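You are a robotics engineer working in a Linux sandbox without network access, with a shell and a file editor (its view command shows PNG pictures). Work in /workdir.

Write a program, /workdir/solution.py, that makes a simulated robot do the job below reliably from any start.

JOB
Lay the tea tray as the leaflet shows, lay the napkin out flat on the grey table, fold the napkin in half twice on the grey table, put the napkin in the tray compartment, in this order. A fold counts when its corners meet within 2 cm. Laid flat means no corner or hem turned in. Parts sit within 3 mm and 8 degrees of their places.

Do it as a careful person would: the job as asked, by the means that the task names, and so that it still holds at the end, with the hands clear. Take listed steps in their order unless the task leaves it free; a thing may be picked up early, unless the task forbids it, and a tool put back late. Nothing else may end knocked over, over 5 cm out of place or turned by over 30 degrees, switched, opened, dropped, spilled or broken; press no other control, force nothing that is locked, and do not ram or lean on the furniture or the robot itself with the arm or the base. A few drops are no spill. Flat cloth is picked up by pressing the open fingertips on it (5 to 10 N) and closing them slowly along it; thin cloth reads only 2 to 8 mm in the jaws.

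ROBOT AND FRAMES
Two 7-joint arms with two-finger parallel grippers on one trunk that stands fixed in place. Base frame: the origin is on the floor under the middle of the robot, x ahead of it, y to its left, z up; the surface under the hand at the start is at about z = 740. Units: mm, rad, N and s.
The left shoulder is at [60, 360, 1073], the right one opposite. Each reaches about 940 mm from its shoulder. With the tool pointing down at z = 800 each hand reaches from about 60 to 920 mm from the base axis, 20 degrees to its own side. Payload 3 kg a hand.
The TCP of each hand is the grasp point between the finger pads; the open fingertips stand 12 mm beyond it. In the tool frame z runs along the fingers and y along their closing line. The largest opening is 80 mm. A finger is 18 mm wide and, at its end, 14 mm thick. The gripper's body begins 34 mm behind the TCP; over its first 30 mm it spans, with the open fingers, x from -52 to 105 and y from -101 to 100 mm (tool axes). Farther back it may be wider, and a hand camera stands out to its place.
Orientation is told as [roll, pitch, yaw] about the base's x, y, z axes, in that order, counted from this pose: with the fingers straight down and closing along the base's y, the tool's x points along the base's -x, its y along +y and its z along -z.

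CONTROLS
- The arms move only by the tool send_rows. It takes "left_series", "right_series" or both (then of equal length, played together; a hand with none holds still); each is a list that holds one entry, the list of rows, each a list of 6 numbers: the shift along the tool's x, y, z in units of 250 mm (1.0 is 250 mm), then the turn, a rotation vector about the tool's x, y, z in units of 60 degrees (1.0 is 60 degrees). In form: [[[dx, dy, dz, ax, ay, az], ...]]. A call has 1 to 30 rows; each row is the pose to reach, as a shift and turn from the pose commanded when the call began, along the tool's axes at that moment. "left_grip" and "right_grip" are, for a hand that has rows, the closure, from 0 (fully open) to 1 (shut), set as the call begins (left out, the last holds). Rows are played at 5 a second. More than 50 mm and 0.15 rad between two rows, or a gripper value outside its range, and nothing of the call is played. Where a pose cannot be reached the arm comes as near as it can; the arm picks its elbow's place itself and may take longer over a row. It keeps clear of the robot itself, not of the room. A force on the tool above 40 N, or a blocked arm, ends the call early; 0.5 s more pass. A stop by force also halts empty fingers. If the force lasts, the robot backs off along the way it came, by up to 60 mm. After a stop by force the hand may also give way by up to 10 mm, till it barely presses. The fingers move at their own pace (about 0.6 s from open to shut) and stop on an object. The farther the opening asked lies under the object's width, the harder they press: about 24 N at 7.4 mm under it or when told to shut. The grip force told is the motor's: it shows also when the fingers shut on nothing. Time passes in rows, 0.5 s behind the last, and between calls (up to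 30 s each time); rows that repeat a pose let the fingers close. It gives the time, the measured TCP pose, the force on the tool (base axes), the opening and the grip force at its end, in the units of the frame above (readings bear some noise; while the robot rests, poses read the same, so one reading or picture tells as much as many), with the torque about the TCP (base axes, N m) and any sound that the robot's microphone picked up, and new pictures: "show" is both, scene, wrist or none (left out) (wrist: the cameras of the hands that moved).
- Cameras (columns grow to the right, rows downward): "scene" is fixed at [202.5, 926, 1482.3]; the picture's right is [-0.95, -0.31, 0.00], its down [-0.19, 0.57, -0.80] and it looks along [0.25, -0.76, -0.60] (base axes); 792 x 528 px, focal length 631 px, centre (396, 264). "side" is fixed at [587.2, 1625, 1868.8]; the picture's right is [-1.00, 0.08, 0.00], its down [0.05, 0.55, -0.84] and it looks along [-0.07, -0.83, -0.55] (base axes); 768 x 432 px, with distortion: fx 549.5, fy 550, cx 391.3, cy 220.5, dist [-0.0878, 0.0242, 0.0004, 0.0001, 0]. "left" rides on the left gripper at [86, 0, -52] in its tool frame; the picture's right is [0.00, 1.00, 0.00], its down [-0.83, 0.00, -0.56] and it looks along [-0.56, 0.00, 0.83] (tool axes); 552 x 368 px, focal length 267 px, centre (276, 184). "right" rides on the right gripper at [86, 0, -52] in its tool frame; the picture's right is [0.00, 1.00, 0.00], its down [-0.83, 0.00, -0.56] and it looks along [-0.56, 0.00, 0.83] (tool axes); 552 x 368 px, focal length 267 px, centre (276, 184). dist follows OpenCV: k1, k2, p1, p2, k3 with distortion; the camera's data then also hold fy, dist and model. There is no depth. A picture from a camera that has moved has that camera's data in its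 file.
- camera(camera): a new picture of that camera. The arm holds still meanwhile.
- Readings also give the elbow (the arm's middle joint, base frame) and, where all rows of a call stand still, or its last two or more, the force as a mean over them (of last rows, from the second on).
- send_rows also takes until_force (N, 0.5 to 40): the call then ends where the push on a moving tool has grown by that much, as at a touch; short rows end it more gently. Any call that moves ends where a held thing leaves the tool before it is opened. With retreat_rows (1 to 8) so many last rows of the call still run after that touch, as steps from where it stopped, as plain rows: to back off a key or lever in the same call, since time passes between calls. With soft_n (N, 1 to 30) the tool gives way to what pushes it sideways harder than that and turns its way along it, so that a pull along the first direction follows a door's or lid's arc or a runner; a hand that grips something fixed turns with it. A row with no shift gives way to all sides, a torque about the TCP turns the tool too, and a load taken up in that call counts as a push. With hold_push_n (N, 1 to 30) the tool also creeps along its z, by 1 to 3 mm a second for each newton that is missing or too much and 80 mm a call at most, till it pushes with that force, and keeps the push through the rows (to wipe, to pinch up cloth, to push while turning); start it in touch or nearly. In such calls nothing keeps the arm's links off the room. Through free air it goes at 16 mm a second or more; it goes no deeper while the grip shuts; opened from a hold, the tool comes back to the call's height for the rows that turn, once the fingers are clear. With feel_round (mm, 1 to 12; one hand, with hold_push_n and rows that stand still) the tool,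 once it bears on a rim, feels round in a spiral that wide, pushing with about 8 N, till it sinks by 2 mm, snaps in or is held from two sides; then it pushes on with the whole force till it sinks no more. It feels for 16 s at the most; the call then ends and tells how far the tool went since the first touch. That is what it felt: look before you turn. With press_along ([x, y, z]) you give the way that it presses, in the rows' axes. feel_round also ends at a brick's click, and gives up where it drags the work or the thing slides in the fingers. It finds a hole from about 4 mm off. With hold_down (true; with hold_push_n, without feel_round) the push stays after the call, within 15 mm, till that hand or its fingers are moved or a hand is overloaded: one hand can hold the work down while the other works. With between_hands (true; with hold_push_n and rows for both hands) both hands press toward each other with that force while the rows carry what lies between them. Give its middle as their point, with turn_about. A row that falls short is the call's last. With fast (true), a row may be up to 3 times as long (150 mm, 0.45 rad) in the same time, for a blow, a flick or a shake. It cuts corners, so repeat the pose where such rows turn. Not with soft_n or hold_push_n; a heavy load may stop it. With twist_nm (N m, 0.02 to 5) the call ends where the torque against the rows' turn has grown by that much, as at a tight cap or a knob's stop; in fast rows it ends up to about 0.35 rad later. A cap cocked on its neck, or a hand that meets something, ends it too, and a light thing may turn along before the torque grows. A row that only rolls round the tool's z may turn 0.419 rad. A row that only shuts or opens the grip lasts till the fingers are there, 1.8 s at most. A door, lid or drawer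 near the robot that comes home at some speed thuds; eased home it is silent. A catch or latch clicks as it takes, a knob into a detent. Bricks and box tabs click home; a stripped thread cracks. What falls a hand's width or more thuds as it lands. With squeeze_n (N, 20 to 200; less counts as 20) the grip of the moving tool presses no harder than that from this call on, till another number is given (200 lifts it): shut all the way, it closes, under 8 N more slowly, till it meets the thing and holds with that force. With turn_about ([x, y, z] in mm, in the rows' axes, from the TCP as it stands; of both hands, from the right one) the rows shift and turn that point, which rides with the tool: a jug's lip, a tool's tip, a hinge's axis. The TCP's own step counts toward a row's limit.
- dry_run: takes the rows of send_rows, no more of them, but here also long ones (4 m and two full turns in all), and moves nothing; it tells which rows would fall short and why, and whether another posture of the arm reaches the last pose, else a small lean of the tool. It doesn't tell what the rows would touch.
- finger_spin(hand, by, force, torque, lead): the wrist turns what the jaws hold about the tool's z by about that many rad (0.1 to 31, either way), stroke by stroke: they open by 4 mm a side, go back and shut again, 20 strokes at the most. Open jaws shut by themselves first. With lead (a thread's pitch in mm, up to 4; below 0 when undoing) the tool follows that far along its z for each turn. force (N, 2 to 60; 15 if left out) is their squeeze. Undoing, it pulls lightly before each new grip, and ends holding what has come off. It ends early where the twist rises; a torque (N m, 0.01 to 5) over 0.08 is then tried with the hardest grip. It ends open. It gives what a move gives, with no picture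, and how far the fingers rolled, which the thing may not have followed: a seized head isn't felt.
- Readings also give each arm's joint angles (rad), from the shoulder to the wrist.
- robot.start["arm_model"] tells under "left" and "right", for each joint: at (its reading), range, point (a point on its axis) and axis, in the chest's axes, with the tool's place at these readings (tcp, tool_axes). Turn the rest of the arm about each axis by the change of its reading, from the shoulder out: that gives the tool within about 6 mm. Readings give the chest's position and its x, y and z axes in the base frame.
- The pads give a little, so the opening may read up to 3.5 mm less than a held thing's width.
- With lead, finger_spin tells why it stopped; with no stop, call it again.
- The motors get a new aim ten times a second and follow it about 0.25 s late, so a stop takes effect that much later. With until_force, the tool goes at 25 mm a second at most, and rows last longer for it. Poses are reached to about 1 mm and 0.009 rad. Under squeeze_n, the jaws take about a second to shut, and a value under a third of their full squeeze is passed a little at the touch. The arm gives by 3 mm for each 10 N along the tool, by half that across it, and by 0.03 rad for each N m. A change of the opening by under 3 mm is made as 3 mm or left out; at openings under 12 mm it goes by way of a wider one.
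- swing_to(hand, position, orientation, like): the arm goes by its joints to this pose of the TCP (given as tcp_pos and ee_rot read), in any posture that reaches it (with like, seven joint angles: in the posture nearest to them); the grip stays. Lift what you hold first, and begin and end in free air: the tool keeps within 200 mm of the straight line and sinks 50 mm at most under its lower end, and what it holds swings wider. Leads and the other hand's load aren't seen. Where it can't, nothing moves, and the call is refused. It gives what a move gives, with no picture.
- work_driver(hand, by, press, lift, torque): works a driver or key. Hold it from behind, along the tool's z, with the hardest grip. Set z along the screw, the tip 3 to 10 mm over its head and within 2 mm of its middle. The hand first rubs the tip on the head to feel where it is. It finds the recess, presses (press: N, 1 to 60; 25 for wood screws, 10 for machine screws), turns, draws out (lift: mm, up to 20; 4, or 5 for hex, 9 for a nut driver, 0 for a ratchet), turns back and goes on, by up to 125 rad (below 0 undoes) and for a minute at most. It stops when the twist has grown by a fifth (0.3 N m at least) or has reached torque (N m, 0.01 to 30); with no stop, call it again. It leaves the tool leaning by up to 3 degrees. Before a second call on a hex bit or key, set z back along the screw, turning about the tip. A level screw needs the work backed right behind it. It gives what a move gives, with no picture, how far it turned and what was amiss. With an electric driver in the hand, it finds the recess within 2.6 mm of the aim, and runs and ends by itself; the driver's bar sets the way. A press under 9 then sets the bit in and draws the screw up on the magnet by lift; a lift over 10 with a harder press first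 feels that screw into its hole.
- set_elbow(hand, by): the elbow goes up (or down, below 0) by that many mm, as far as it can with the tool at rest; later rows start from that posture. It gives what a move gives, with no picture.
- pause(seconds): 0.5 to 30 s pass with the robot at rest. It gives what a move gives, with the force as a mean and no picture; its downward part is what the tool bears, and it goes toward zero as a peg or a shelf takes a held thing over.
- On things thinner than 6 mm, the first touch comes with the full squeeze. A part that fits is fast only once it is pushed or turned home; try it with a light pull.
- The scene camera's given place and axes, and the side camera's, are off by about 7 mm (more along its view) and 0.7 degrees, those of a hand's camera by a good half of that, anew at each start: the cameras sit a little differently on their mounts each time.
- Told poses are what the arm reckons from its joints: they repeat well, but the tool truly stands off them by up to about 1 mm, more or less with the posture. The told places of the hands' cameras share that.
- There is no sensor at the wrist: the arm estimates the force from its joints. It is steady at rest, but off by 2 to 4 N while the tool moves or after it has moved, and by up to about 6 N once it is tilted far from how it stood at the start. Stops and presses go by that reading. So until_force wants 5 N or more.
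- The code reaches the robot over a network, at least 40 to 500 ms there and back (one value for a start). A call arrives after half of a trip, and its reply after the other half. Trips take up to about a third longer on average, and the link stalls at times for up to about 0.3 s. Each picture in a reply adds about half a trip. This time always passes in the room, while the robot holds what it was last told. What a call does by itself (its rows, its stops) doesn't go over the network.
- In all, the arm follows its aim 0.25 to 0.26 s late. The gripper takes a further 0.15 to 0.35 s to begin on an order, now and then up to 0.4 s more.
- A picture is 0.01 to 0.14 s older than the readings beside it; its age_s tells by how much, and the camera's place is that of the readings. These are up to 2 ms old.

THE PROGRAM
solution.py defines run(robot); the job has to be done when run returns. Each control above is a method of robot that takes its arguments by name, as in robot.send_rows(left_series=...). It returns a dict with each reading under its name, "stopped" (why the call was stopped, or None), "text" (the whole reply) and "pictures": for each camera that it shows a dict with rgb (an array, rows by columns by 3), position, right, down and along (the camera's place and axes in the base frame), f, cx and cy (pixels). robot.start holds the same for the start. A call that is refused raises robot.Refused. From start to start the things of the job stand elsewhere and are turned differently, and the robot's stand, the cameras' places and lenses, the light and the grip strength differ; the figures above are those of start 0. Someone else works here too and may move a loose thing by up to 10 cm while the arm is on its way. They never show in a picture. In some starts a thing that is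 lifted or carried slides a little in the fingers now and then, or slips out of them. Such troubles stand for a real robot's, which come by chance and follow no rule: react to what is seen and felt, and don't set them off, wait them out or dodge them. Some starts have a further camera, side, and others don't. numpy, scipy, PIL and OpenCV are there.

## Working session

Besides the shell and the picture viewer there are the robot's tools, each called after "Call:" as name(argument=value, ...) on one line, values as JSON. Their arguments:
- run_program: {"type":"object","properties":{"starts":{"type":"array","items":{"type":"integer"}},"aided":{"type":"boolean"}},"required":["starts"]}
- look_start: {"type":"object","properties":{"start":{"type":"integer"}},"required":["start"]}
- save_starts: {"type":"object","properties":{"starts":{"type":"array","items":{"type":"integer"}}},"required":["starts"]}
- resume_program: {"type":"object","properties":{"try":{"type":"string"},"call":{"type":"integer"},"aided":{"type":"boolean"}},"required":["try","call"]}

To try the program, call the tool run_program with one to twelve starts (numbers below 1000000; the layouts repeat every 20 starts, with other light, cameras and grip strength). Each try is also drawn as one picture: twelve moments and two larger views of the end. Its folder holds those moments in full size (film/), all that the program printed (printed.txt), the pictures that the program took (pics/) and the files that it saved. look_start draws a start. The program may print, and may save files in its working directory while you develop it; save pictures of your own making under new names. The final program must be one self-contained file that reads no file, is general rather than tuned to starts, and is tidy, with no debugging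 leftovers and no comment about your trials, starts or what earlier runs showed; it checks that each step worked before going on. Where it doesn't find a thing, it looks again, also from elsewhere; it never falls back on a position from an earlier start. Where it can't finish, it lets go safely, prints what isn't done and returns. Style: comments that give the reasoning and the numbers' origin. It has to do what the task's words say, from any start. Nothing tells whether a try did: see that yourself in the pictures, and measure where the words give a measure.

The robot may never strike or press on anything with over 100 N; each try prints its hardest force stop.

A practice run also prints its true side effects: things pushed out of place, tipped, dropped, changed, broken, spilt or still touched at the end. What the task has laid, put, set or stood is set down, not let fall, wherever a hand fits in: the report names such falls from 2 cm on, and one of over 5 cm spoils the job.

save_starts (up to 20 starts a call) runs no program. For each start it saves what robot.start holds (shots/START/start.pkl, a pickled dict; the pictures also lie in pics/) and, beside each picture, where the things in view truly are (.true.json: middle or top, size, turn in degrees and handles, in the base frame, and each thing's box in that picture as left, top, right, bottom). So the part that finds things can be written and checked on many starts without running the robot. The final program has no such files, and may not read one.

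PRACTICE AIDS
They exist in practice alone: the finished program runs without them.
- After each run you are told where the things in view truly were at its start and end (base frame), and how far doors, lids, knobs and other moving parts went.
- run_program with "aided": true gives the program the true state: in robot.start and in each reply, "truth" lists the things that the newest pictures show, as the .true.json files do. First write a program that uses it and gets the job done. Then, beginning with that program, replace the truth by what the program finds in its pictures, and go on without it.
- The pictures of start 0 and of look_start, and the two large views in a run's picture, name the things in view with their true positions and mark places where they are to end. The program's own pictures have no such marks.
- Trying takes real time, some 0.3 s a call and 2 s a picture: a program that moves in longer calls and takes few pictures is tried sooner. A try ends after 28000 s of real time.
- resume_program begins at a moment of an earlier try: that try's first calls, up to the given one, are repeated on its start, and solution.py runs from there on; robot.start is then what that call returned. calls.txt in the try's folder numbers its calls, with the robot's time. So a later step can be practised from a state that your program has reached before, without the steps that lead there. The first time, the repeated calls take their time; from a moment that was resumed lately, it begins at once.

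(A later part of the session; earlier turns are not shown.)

```bash
cd /workdir; ls; wc -l src/*.py; cat build.sh x.sh
```

```text
__pycache__
bad.sh
build.sh
cam.py
crop.py
ds.py
ed.py
hang.py
lay.py
lg.sh
lib.py
mock.py
mont.py
multi.py
pics
rel.sh
rp.py
rr.sh
runs
shots
show.py
shown.py
solution.py
src
start0
tops.py
truth.json
truth.py
v
vcat.py
x.sh
zoom.py
   432 src/cloth.py
   114 src/cloth_eye.py
   213 src/core.py
    83 src/dev.py
    21 src/job.py
   281 src/parts.py
   280 src/room.py
   327 src/see.py
   240 src/things.py
    23 src/x0.py
    84 src/x1.py
    27 src/xl.py
  2125 total
#!/bin/bash
# build.sh [jobfile] : dev build with harness
cd /workdir; F=""; for m in core see things room parts cloth_eye cloth; do [ -f src/$m.py ] && F="$F src/$m.py"; done
cat $F ${1:-src/job.py} src/dev.py > solution.py && python3 -m py_compile solution.py && wc -l solution.py
#!/bin/bash
# usage: x.sh < experiment ; builds solution.py from all modules + helpers + experiment + harness
cd /workdir; cat src/xl.py - > /tmp/exp.py; ./build.sh /tmp/exp.py
echo 0 > /workdir/v/variant; chmod 666 /workdir/v/variant
```

```bash
cd /workdir; sed -n 1,420p src/cloth.py
```

```text
# ---------------------------------------------------------------- handling the napkin

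# What a hand is to do on the table: touch `spot` with one of `yaws`, then go through `offsets`, turned by `twists`.
Task = namedtuple("Task", "spot yaws offsets twists")
PINCH_OPENING, DOUBLE_OPENING = 44.0, 70.0
ANY_YAW = np.radians(np.arange(0, 360, 30))
SKEW = 8.0  # the most that the diagonals may differ: folded, the corners miss each other by half of that
# Hanging cloth is laid down through these points (ahead, height). They keep the hand 135 mm, half the
# napkin less what is in the fingers, from where the hem lands, so that the cloth is always drawn and never pushed.
LANDING = [(-140, 165), (-80, 105), (40, 55), (70, 15)]
# Held by a corner it lands the same way, but the last steps go backward, so that the corner's tip trails outward too.
STOWING = [(-150, 150), (-85, 105), (-15, 55), (28, 42), (12, 22), (0, 8)]
PUSH, FIRM = 8.0, 15.0  # the task gives 5 to 10 N; to draw a fold evenly, each of the two fingertips needs that much
PRESS_FROM = 345.0  # nearer to its shoulder than this an arm is so stiff that a pressing hand bounces


def touching(spot, yaw, lean):
    """The tool's pose at which the fingertips just touch cloth on the table at `spot`."""
    R = attitude(yaw, lean)
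    return drawn_back(Pose(at(spot, TABLE + 1.6 + 9 * abs(R[2, 0])), R), TIP)


def fingertips(pose):
    return drawn_back(pose, -TIP).p[:2]


def stroke(spot, shift, yaws=ANY_YAW, twist=0.0, height=0.0):
    return Task(spot, yaws, at(np.linspace(0 * shift, shift, 4), height), np.linspace(0, twist, 4))


def facing(way):
    """The two yaws at which the fingers close across `way`."""
    return bearing(way) + vec(0, np.pi)


class Cloth:
    def __init__(self, room):
        self.room = room
        self.place = self.board_home = None
        self.leads = {}  # for each fold, the way it faces

    def choose_place(self, with_board=True):
        """Chooses a clear square for the napkin, not too near either shoulder nor too far, and gives the room round it."""
        room, middles = self.room, self.room.chart.points[::2, ::2].reshape(-1, 2)
        hems = middles[:, None] + np.vstack([np.linspace(*ends, 22) for _, _, ends in sides(vec(1, 1) * NAPKIN / 2)])[:, :2]
        things = [(room.tray, TRAY_HALF), (room.leaflet, LEAFLET_HALF)] + with_board * [(room.board, BOARD_HALF)]
        margin = np.min([outside(*thing, hems) for thing in things] + [-outside(room.table, TABLE_HALF, hems)], (0, 2))
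        reach = norm(hems[:, :, None] - vec(*SHOULDER.values())[:, :2])
        best = np.argmax(np.minimum(margin, 25) + 0.1 * np.minimum(margin, 50) - 0.02 * reach.max((1, 2))
                         + 0.2 * np.minimum(reach.min((1, 2)), PRESS_FROM) - np.maximum(reach.max((1, 2)), 1000))
        self.place = middles[best]
        dbg("PLACE", self.place, margin[best])
        return margin[best]

    def look(self):
        """The napkin from four places: what stands up hides something else from each."""
        room, views = self.room, []
        for x in (self.place[0] - 180, min(self.place[0] + 50, 560)):
            ahead = self.place[0] + 40 - x  # aimed beyond the middle, which puts the fingers beyond the far hem
            poses = {hand: eye_pose(at(self.place + vec(40, 175 * SIDE[hand]), TABLE), np.hypot(ahead, 370), tilt=np.arctan2(ahead, 370))
                     for hand in HANDS}
            room.move({hand: [pose, pose] for hand, pose in poses.items()}) if views else self.go(poses, 80)
            views += [room.look(hand) for hand in HANDS]
        sheet = Sheet(views, self.place)
        dbg(seen(sheet))
        return sheet

    def go(self, goals, opening):
        """Both hands through free air, in the order that keeps the arms farthest apart; one may have to step aside first."""
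        room = self.room
        goals = {hand: goals.get(hand, LOOKOUT[hand]) for hand in HANDS}

        def crowding(legs):
            poses, total = {hand: room.pose(hand) for hand in HANDS}, 0
            for hand, goal in legs:
                for poses[hand] in between(hand, poses[hand], goal, (0.2, 0.4, 0.6, 0.8)):
                    total += 10 + max(100 - arm_gap(poses, 80), 0) ** 2
                poses[hand] = goal
            return total

        plans = [[*aside, (hand, goals[hand]), (other, goals[other])]
                 for hand, other in OTHER.items() for aside in ([], [(other, LOOKOUT[other])])]
        for hand, goal in min(plans, key=crowding):
            room.go(hand, goal, opening=opening)

    def postures(self, hand, task, opening, lean):
        """The ways in which a hand can do a task, each with its merit: upright and at ease is best."""
        obstacles = self.room.obstacles("napkin")
        if any(norm(task.spot + offset[:2] - SHOULDER[hand][:2]) < PRESS_FROM for offset in task.offsets if offset[2] == 0):
            return
        pitches = vec(0, 0.13, -0.13, 0.28, -0.28, 0.5)  # farther back, the camera meets the table
        for yaw, pitch in itertools.product(task.yaws, pitches[abs(pitches) <= lean]):
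            path = [shifted(touching(task.spot, angle, pitch * heading(angle)), offset)
                    for offset, angle in zip(task.offsets, yaw + task.twists)]
            ease = min(comfort(hand, pose) for pose in path + [shifted(path[k], 137 * UP) for k in (0, -1)])
            if ease > 0 and (room := min(clearance(pose, opening, obstacles) for pose in path)) > 6:
                yield min(ease, 0.7) + min(room, 20) / 20 - 4 * pitch ** 2 - 0.05 * yaw_and_lean(hand, path[1])[2], path

    def stance(self, tasks, opening, lean=0.5):
        """For one or two tasks, the hands that do them and their paths; None if the arms cannot."""
        plans = []
        for hands in itertools.permutations(HANDS, len(tasks)):
            options = [list(self.postures(hand, task, opening, lean)) for hand, task in zip(hands, tasks)]
            if len(tasks) == 1:
                plans += [(merit, {hands[0]: path}) for merit, path in sorted(options[0], key=first)[-8:]
                          if all(arm_gap({**LOOKOUT, hands[0]: pose}, opening) > 28 for pose in path)]
            elif all(options):
                # Camera and wrist turn away from the other hand, by more and more till the arms are clear.
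                aways = [at(unit(way * unit(tasks[0].spot - tasks[1].spot) + vec(0, 0.7 * SIDE[hand])), 0) for hand, way in zip(hands, (1, -1))]
                for urges in itertools.product((0.2, 1.2, 2.6, 12), repeat=2):
                    chosen = [max(own, key=lambda option: option[0] + away @ option[1][1].R @ vec(0.2, 0, -urge))
                              for own, away, urge in zip(options, aways, urges)]
                    paths = {hand: path for hand, (_, path) in zip(hands, chosen)}
                    gap = min(arm_gap(dict(zip(hands, poses)), opening) for poses in zip(*paths.values()))
                    crossed = max(right.p[1] - left.p[1] for left, right in zip(paths[LEFT], paths[RIGHT]))
                    if gap > 28 and crossed < 170:  # farther crossed, the forearms meet
                        plans.append((sum(map(first, chosen)) + min(gap, 60) / 100, paths))
        return best_of(plans) if plans else None

    def approach(self, paths, opening):
        """To 4 mm above the start of the paths; the fingers get a second to set themselves."""
        self.go({hand: shifted(path[0], 85 * UP) for hand, path in paths.items()}, None)
        if not self.room.move({hand: [shifted(path[0], z * UP) for z in (85, 85, 85, 25, 4)] for hand, path in paths.items()}, opening=opening):
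            raise Failed("the hands do not get down to the napkin")

    def press(self, paths, opening, push):
        room = self.room
        self.approach(paths, opening)
        room.move({hand: shifted(path[0], -2 * UP) for hand, path in paths.items()}, step=2)
        if max(room.force(hand)[2] for hand in paths) > 25:  # 2 mm into the table make 6 N
            raise Failed("something is in the way of the hand")
        for _ in range(3):
            room.rest(paths, 3, hold_push_n=push)
            if all(room.force(hand)[2] > push - 2.5 for hand in paths):
                break

    def pinch(self, paths, opening, push=PUSH):
        self.press(paths, opening, push)
        self.room.rest(paths, 2, opening=0, hold_push_n=push)

    def rise(self):
        """Slowly off the cloth, so that the arm does not spring aside as it is relieved."""
        room = self.room
        if low := {hand: room.pose(hand) for hand in HANDS if room.pose(hand).p[2] < TABLE + 80}:
            room.move({hand: [shifted(pose, z * UP) for z in (1, 2, 3, 4, 6, 15, 45, 90)] for hand, pose in low.items()})

    def attempt(self, action, *arguments):
        """An action whose outcome the next look will tell."""
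        try:
            action(*arguments)
        except Failed as failure:
            dbg("FAILED", failure)
            pass
        self.rise()

    # ------------------------------------------------------------ making room

    def clear_tray(self):
        """Draws the heap aside if part of it lies on the tray, in the way of the tea set."""
        tray = self.room.tray
        self.choose_place(with_board=False)
        for _ in range(4):
            sheet = self.look()
            gaps = outside(tray, TRAY_HALF, sheet.outline)
            dbg("CLEAR", gaps.min())
            spots = sheet.chart.points[(sheet.depth > 12) & (outside(tray, TRAY_HALF, sheet.chart.points) > 40)]
            if gaps.min() > 0 or not len(spots):
                return
            spot = spots[norm(spots - sheet.outline[gaps.argmin()]).argmin()]
            if paths := self.stance([stroke(spot, (45 - gaps.min()) * unit(self.place - tray.p[:2]))], 0):
                self.attempt(self.drag, paths, 0)

    def make_room(self):
        """Pushes the emptied board aside if the napkin, with a finger's width round it, has no room otherwise."""
        if self.choose_place() < 20:
            self.choose_place(with_board=False)
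            board = self.board_home = self.room.board
            way = board.R[:, 1] * np.sign(board.R[:2, 1] @ (board.p[:2] - self.place))
            square = self.place + grid(vec(1, 1) * NAPKIN / 2, 10)[:, :2]
            self.push_board(board.p + way * next(
                (by for by in range(10, 140, 5) if outside(shifted(board, by * way), BOARD_HALF, square).min() > 30), 140))

    def push_board(self, goal):
        """By the middle of a long side, with the fingers far apart so that it does not turn."""
        room, board = self.room, self.room.board
        way = board.R[:2, 1] * np.sign(board.R[:, 1] @ (goal - board.p))
        start, end = (point[:2] - (BOARD_HALF[1] + 9 + gap) * way for point, gap in ((board.p, 10), (goal, 0)))
        if paths := self.stance([stroke(start, end - start, facing(way), height=1)], 80):
            [(hand, path)] = paths.items()
            self.approach(paths, 80)
            room.move({hand: [path[0], path[-1]]}, step=5, until_force=15)
            expected = shifted(board, at(way * ((fingertips(room.pose(hand)) - start) @ way - 10), 0))
            room.shift([hand], at(-5 * way, 0))
            self.rise()
            room.board = fit(room.look_round(hand, expected.p, 270), expected, board_edges, LEVEL, (9, 6, 3))
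            dbg("BOARD", goal, expected.p, off("board", room.board))

    def return_board(self):
        for _ in range(3):
            if not self.board_home or norm(self.room.board.p - self.board_home.p) < 15:
                return
            self.push_board(self.board_home.p)
        if norm(self.room.board.p - self.board_home.p) > 45:  # the task allows 50
            raise Failed("the board is not back in its place")

    # ------------------------------------------------------------ laying it flat

    def slide(self, goals, step):
        """Slides the cloth under the fingertips, which grip it far better than the table does."""
        room = self.room
        room.move({hand: Pose(at(goal.p, room.pose(hand).p[2]), goal.R) for hand, goal in goals.items()}, step, hold_push_n=6)

    def drag(self, paths, opening):
        self.press(paths, opening, 6)
        self.slide({hand: path[-1] for hand, path in paths.items()}, 12)

    def scrape(self, paths, opening):
        """Over the table's edge, where a flap drops from under the cloth, and back, which opens it."""
        [path] = paths.values()
        self.drag(paths, opening)
        self.room.rest(paths, 4, hold_push_n=6)
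        self.slide({hand: shifted(path[-1], vec(40, 0, 0)) for hand in paths}, 6)
        # Pushed any farther the cloth would crumple, so it is towed the rest of the way by its far part.
        way = (path[0].p - path[-1].p)[:2] - vec(40, 0)
        if tow := self.stance([stroke(fingertips(path[-1]) + vec(40 + 190, 0), way, facing(way))], opening):
            self.rise()
            self.drag(tow, opening)

    def skim(self, paths, opening):
        """Strokes outward just above the cloth, which catches only what stands up from it."""
        self.approach(paths, opening)
        self.room.move({hand: [path[0], path[0], path[-1]] for hand, path in paths.items()}, step=6)

    def tweak(self, paths, opening):
        """Pinches up a ridge across a fold, which makes a small flap spring out, and spreads the ridge again."""
        self.pinch(paths, opening)
        self.room.move({hand: [shifted(path[0], z * UP) for z in (25, 25, 4, 1, -1)] for hand, path in paths.items()}, step=10)
        self.room.rest(paths, 3, opening=opening)

    def pulls(self, sheet):
        """Ways to pull one or two corners toward their places: see spread()."""
        tips, inward, sure = map(np.array, zip(*sheet.handles))
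        wanted = self.place + DIAGONALS * NAPKIN / 2 - tips
        # A corner is pulled outward, to within 50 degrees: dragged more sideways, it goes under the rest.
        outward = bearing(tips - sheet.middle)
        ways = heading(outward + np.clip(wrap(bearing(wanted) - outward), -0.9, 0.9))
        buried = sure * np.maximum(165 - norm(tips - sheet.middle), 0)  # close to the heap, it would be covered next
        steps = ways * np.clip(np.sum(wanted * ways, 1), buried, 100)[:, None]
        for which in [*itertools.combinations(range(4), 1), *itertools.combinations(range(4), 2)]:
            which = list(which)
            for share in (1, 0.5):
                shifts, gain = np.zeros((4, 2)), 0
                shifts[which] = share * steps[which]
                if len(which) == 2:
                    (a, b), (new_a, new_b) = tips[which], (tips + shifts)[which]
                    now, then, along = norm(b - a), norm(new_b - new_a), unit(new_b - new_a)
                    # Less cloth lies between corners that are only folds, and a taut diagonal draws up a ridge.
                    doubt = np.sum(1 - sure[which])
                    full = NAPKIN * 2 ** 0.5 - 10 - 35 * doubt if which[1] - which[0] == 2 else NAPKIN + 6 - 20 * doubt
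                    span = min(max(then, now + 30), now + 150, max(full, now))
                    slack = abs(span - then) / 2
                    slide = np.clip((wanted - shifts)[which].mean(0) @ along, -slack, slack)
                    shifts[which] += along * (slide + vec(-0.5, 0.5) * (span - then))[:, None]
                    gain = span - now
                gain += 0.3 * np.sum(norm(wanted) - norm(wanted - shifts)) + 5 * share * buried[which].sum()
                new = tips + shifts
                twists = wrap(bearing(unit(np.roll(new, 1, 0) - new) + unit(np.roll(new, -1, 0) - new)) - bearing(inward))
                twists = np.clip(twists, -norm(shifts) / 70, norm(shifts) / 70)
                yield gain, self.drag, tuple(which), [stroke(sheet.foothold(tips[k]), shifts[k], twist=twists[k]) for k in which], 0

    def remedies(self, sheet, flaws):
        """Ways to mend the worst flaw of each corner and side: see spread().

        Pictures hardly tell a pleat from a flap on top or one beneath, so the remedies for all three take turns.
        """
        table = self.room.table
        if abs(sheet.skew) > SKEW:
            ends = sheet.tips[int(sheet.skew > 0)::2]
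            for inset in (20, 60, 100):
                yield min(abs(sheet.skew), 20) - inset / 100, self.drag, "square", [
                    stroke(sheet.foothold(end - inset * way), way * min(abs(sheet.skew) / 4 + 3, 14))
                    for end, way in zip(ends, unit(ends - ends[::-1]))], 0
        for part in range(8):
            own = [flaw for flaw in flaws if round(bearing(flaw.spot - sheet.middle) / (np.pi / 4)) % 8 == part]
            if not own:
                continue
            most = max(flaw.width for flaw in own)
            # Where a pleat is deepest it may cover the hem, and the finger would pin it; then its shallower end has to do.
            for share, depth in ((1, 12), (0.65, 3), (0.35, 3)) if most > 5 else ():
                _, width, spot, outward = min(own, key=lambda flaw: abs(flaw.width - share * most))
                ends = spot, spot - (NAPKIN - width) * outward
                yield 10 * share + most / 2, self.drag, ("pleat", abs(outward).argmax(), share), [
                    stroke(sheet.foothold(end, depth), way * outward * np.clip(width / 2 + 5, 5, 25)) for end, way in zip(ends, (1, -1))], 0
            hem, _, spot, outward = max(own, key=first)
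            if hem <= 7:
                continue
            yield 15 + hem / 2, self.skim, part, [stroke(sheet.foothold(spot - 40 * outward), 70 * outward, facing(outward), height=3)], 0
            way = unit(spot - sheet.middle)
            yield 8 + hem / 2, self.tweak, part, [stroke(sheet.foothold(spot, 28), 0 * way, facing(way))], PINCH_OPENING
            if way[0] < -0.55:
                grip = vec(spot[0] + 65, 0.3 * spot[1] + 0.7 * sheet.middle[1])
                to_edge = local(table, at(grip, TABLE))[0] + TABLE_HALF[0]
                yield 25 + hem / 2, self.scrape, part, [stroke(grip, vec(15 - to_edge, 0), facing(vec(1, 0)))], 80

    def spread(self):
        """Does the most promising thing, looks again, and so on till the napkin lies flat in its place.

        A choice is: its gain (about the mm of cloth it may win), its action, what it is aimed at, its tasks and the opening.
        """
        tried, best = Counter(), 0
        for _ in range(30):
            sheet = self.look()
            flaws = list(sheet.flaws())
            dbg("FLAWS", [(int(f.hem), int(f.width), *f.spot.astype(int).tolist()) for f in sorted(flaws, key=lambda f: -max(f[:2]))[:12:4]], len(flaws))
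            astray = norm(self.place + DIAGONALS * NAPKIN / 2 - sheet.tips).max()
            dbg("STATE skew", sheet.skew, "astray", astray)
            if not flaws and sheet.spread > 0.98 and astray < 30 and abs(sheet.skew) < SKEW + 3 * tried[self.drag, "square"]:
                return sheet
            choices = list(self.pulls(sheet)) + (list(self.remedies(sheet, flaws)) if sheet.spread > 0.8 else [])
            # What has been tried yields to the other choices for a while, and for longer if it has not helped.
            tried = Counter({key: count * (0.6 if key[0] == self.drag and sheet.spread > best + 0.01 else 0.9) for key, count in tried.items()})
            best = max(best - 0.005, sheet.spread)
            for gain, action, aim, tasks, opening in sorted(choices, key=lambda choice: -choice[0] * 0.35 ** tried[choice[1:3]]):
                if paths := self.stance(tasks, opening):
                    break
                dbg("  nostance", action.__name__, aim, gain)
            else:
                break
            dbg("DO", action.__name__, aim, gain, list(paths), [(t.spot.round().tolist(), t.offsets[-1, :2].round().tolist()) for t in tasks])
            tried[action, aim] += 1.4
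            self.attempt(action, paths, opening)
        raise Failed("the napkin does not lie flat")

    # ------------------------------------------------------------ folding

    def carry(self, paths, opening):
        """Takes the pinched cloth along the paths; if a hand has missed it, puts it back as it was."""
        room = self.room
        room.move({hand: path[1] for hand, path in paths.items()}, step=15)
        if min(room.width(hand) for hand in paths) < 0.8:
            self.smooth({hand: path[0] for hand, path in paths.items()}, opening)
            raise Failed("the fingers have missed the napkin")
        room.move({hand: path[2] for hand, path in paths.items()}, step=20)
        dbg(pic(room, list(paths)[0], 'hang'))
        if not room.move({hand: path[3:] for hand, path in paths.items()}, step=20):
            room.move({hand: path[-1] for hand, path in paths.items()}, step=20, until_force=10)

    def smooth(self, poses, opening):
        """Undoes a pinch: the fingers press the cloth down and spread it as they open."""
        self.room.move({hand: [shifted(pose, z * UP) for z in (8, 6, 4, 2, 0)] for hand, pose in poses.items()}, step=15)
        self.room.rest(poses, 4, hold_push_n=FIRM)
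        self.room.rest(poses, 6, opening=opening, hold_push_n=FIRM)

    def fold(self, sheet, number):
        """Lifts the cloth by the ends of the fold, so that its halves hang together, and lays it down trailing.

        The hands work close together only side by side, so after the first fold the cloth is turned as it hangs.
        The second needs the widest opening, or the lower ply stays behind.
        """
        longest = norm(sheet.tips - np.roll(sheet.tips, -1, 0)).argmax()
        sides, spare, opening, twists = ([2], 0, PINCH_OPENING, (-1.1, -0.9)) if number == 1 else ([longest, longest + 2], 0, DOUBLE_OPENING, [0])
        # Beside the tea set or under its shoulder a hand has to move in from the hem to stand upright.
        for lean, twist, a, b, side in itertools.product((0.13, 0.28, 0.5), twists, (0, 35, 70), (0, 35, 70), sides):
            line = sheet.mirror_line(side, spare)
            lead, line = across(line[1] - line[0]), line[sheet.chart.read(sheet.depth, line) > 11]
            middle, turns = line.mean(0), twist * np.clip(np.arange(-2, 7) / 3, 0, 1)
            landing = [at(self.place - vec(20, 0) - middle + (ahead * 1.35 if number == 2 else ahead) * heading(bearing(lead) + twist), height) for ahead, height in LANDING]
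            offsets = vec(0 * UP, 20 * UP, *np.linspace(landing[0] * UP, landing[0], 4), *landing[1:])
            tasks = [Task(spot, facing(across(lead)), offsets + [(turn(angle * UP) - np.eye(3)) @ at(spot - middle, 0) for angle in turns], turns)
                     for spot in line[[a, -1 - b]]]
            if paths := self.stance(tasks, opening, lean):
                break
        else:
            raise Failed("the hands cannot get at the fold")
        dbg("FOLD", number, "lean", [round(norm(yaw_and_lean(h, p[0])[1]), 2) for h, p in paths.items()], "twist", twist, a, b, "len", len(line), "lead", np.degrees(bearing(lead)))
        self.pinch(paths, opening, FIRM)
        dbg(shut(self.room, paths, line[0], lead))
        self.carry(paths, opening)
        self.leads[number] = heading(bearing(lead) + twist)
        dbg(setattr(SPY, 'lead', self.leads[number]))
        dbg(pic(self.room, LEFT, 'down'))
        self.room.rest(paths, 2, opening=30)
        dbg(pic(self.room, LEFT, 'open'))
        # The rear fingers lay the standing crease over and press it flat, which evens the halves.
        sweep = [at(share * (opening * 0.64 + 8) * self.leads[number], height - LANDING[-1][1]) for share, height in ((0.6, 11), (0.85, 4), (1, -1), (1, -1))]
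        self.room.move({hand: [shifted(path[-1], step) for step in sweep] for hand, path in paths.items()}, step=5)
        dbg(pic(self.room, LEFT, 'iron'))

    def stow(self, sheet):
        """Carries the folded napkin by its open corner, where one finger keeps the four plies from shifting."""
        room = self.room
        tip = sheet.tips[np.argmin(sheet.tips @ sum(self.leads.values()))]
        line = sheet.mirror_line(0, 0)
        lead = max(heading(bearing(line[1] - line[0]) + bearing(DIAGONALS)), key=lambda way: way @ (tip - sheet.middle))
        bite = 70 if VARIANT else 64
        spot = tip - bite * lead
        goal = apply(room.tray, COMPARTMENT) - at(spot, TABLE)
        for twist in sorted(wrap(bearing(room.tray.R[:, 0]) + bearing(DIAGONALS) - bearing(lead)), key=abs):
            landing = [goal + at((ahead + NAPKIN / 8 ** 0.5 - bite) * heading(bearing(lead) + twist), height) for ahead, height in STOWING]
            offsets = vec(0 * UP, 20 * UP, 250 * UP, at(landing[0], 250), *landing)
            if paths := self.stance([Task(spot, facing(across(lead)), offsets, twist * (np.arange(len(offsets)) > 2))], 80):
                break
        else:
            raise Failed("the hand cannot get from the napkin to the compartment")
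        dbg("STOW", twist, "bite", (SPY.last[:, :2] - spot) @ lead, (SPY.last[:, :2] - spot) @ across(lead)) if SPY.truth else 0
        self.pinch(paths, 80, FIRM)
        dbg(shut(self.room, paths, spot, lead))
        self.carry({hand: path[:-2] for hand, path in paths.items()}, 80)
        dbg(setattr(SPY, 'lead', heading(bearing(lead) + twist)))
        room.move({hand: path[-2:] for hand, path in paths.items()}, step=8)
        self.smooth({hand: shifted(path[-1], -8 * UP) for hand, path in paths.items()}, 80)

    def fold_twice(self):
        sheet = self.spread()
        for number in (1, 2):
            for _ in range(3):
                self.attempt(self.fold, sheet, number)
                sheet = self.look()
```

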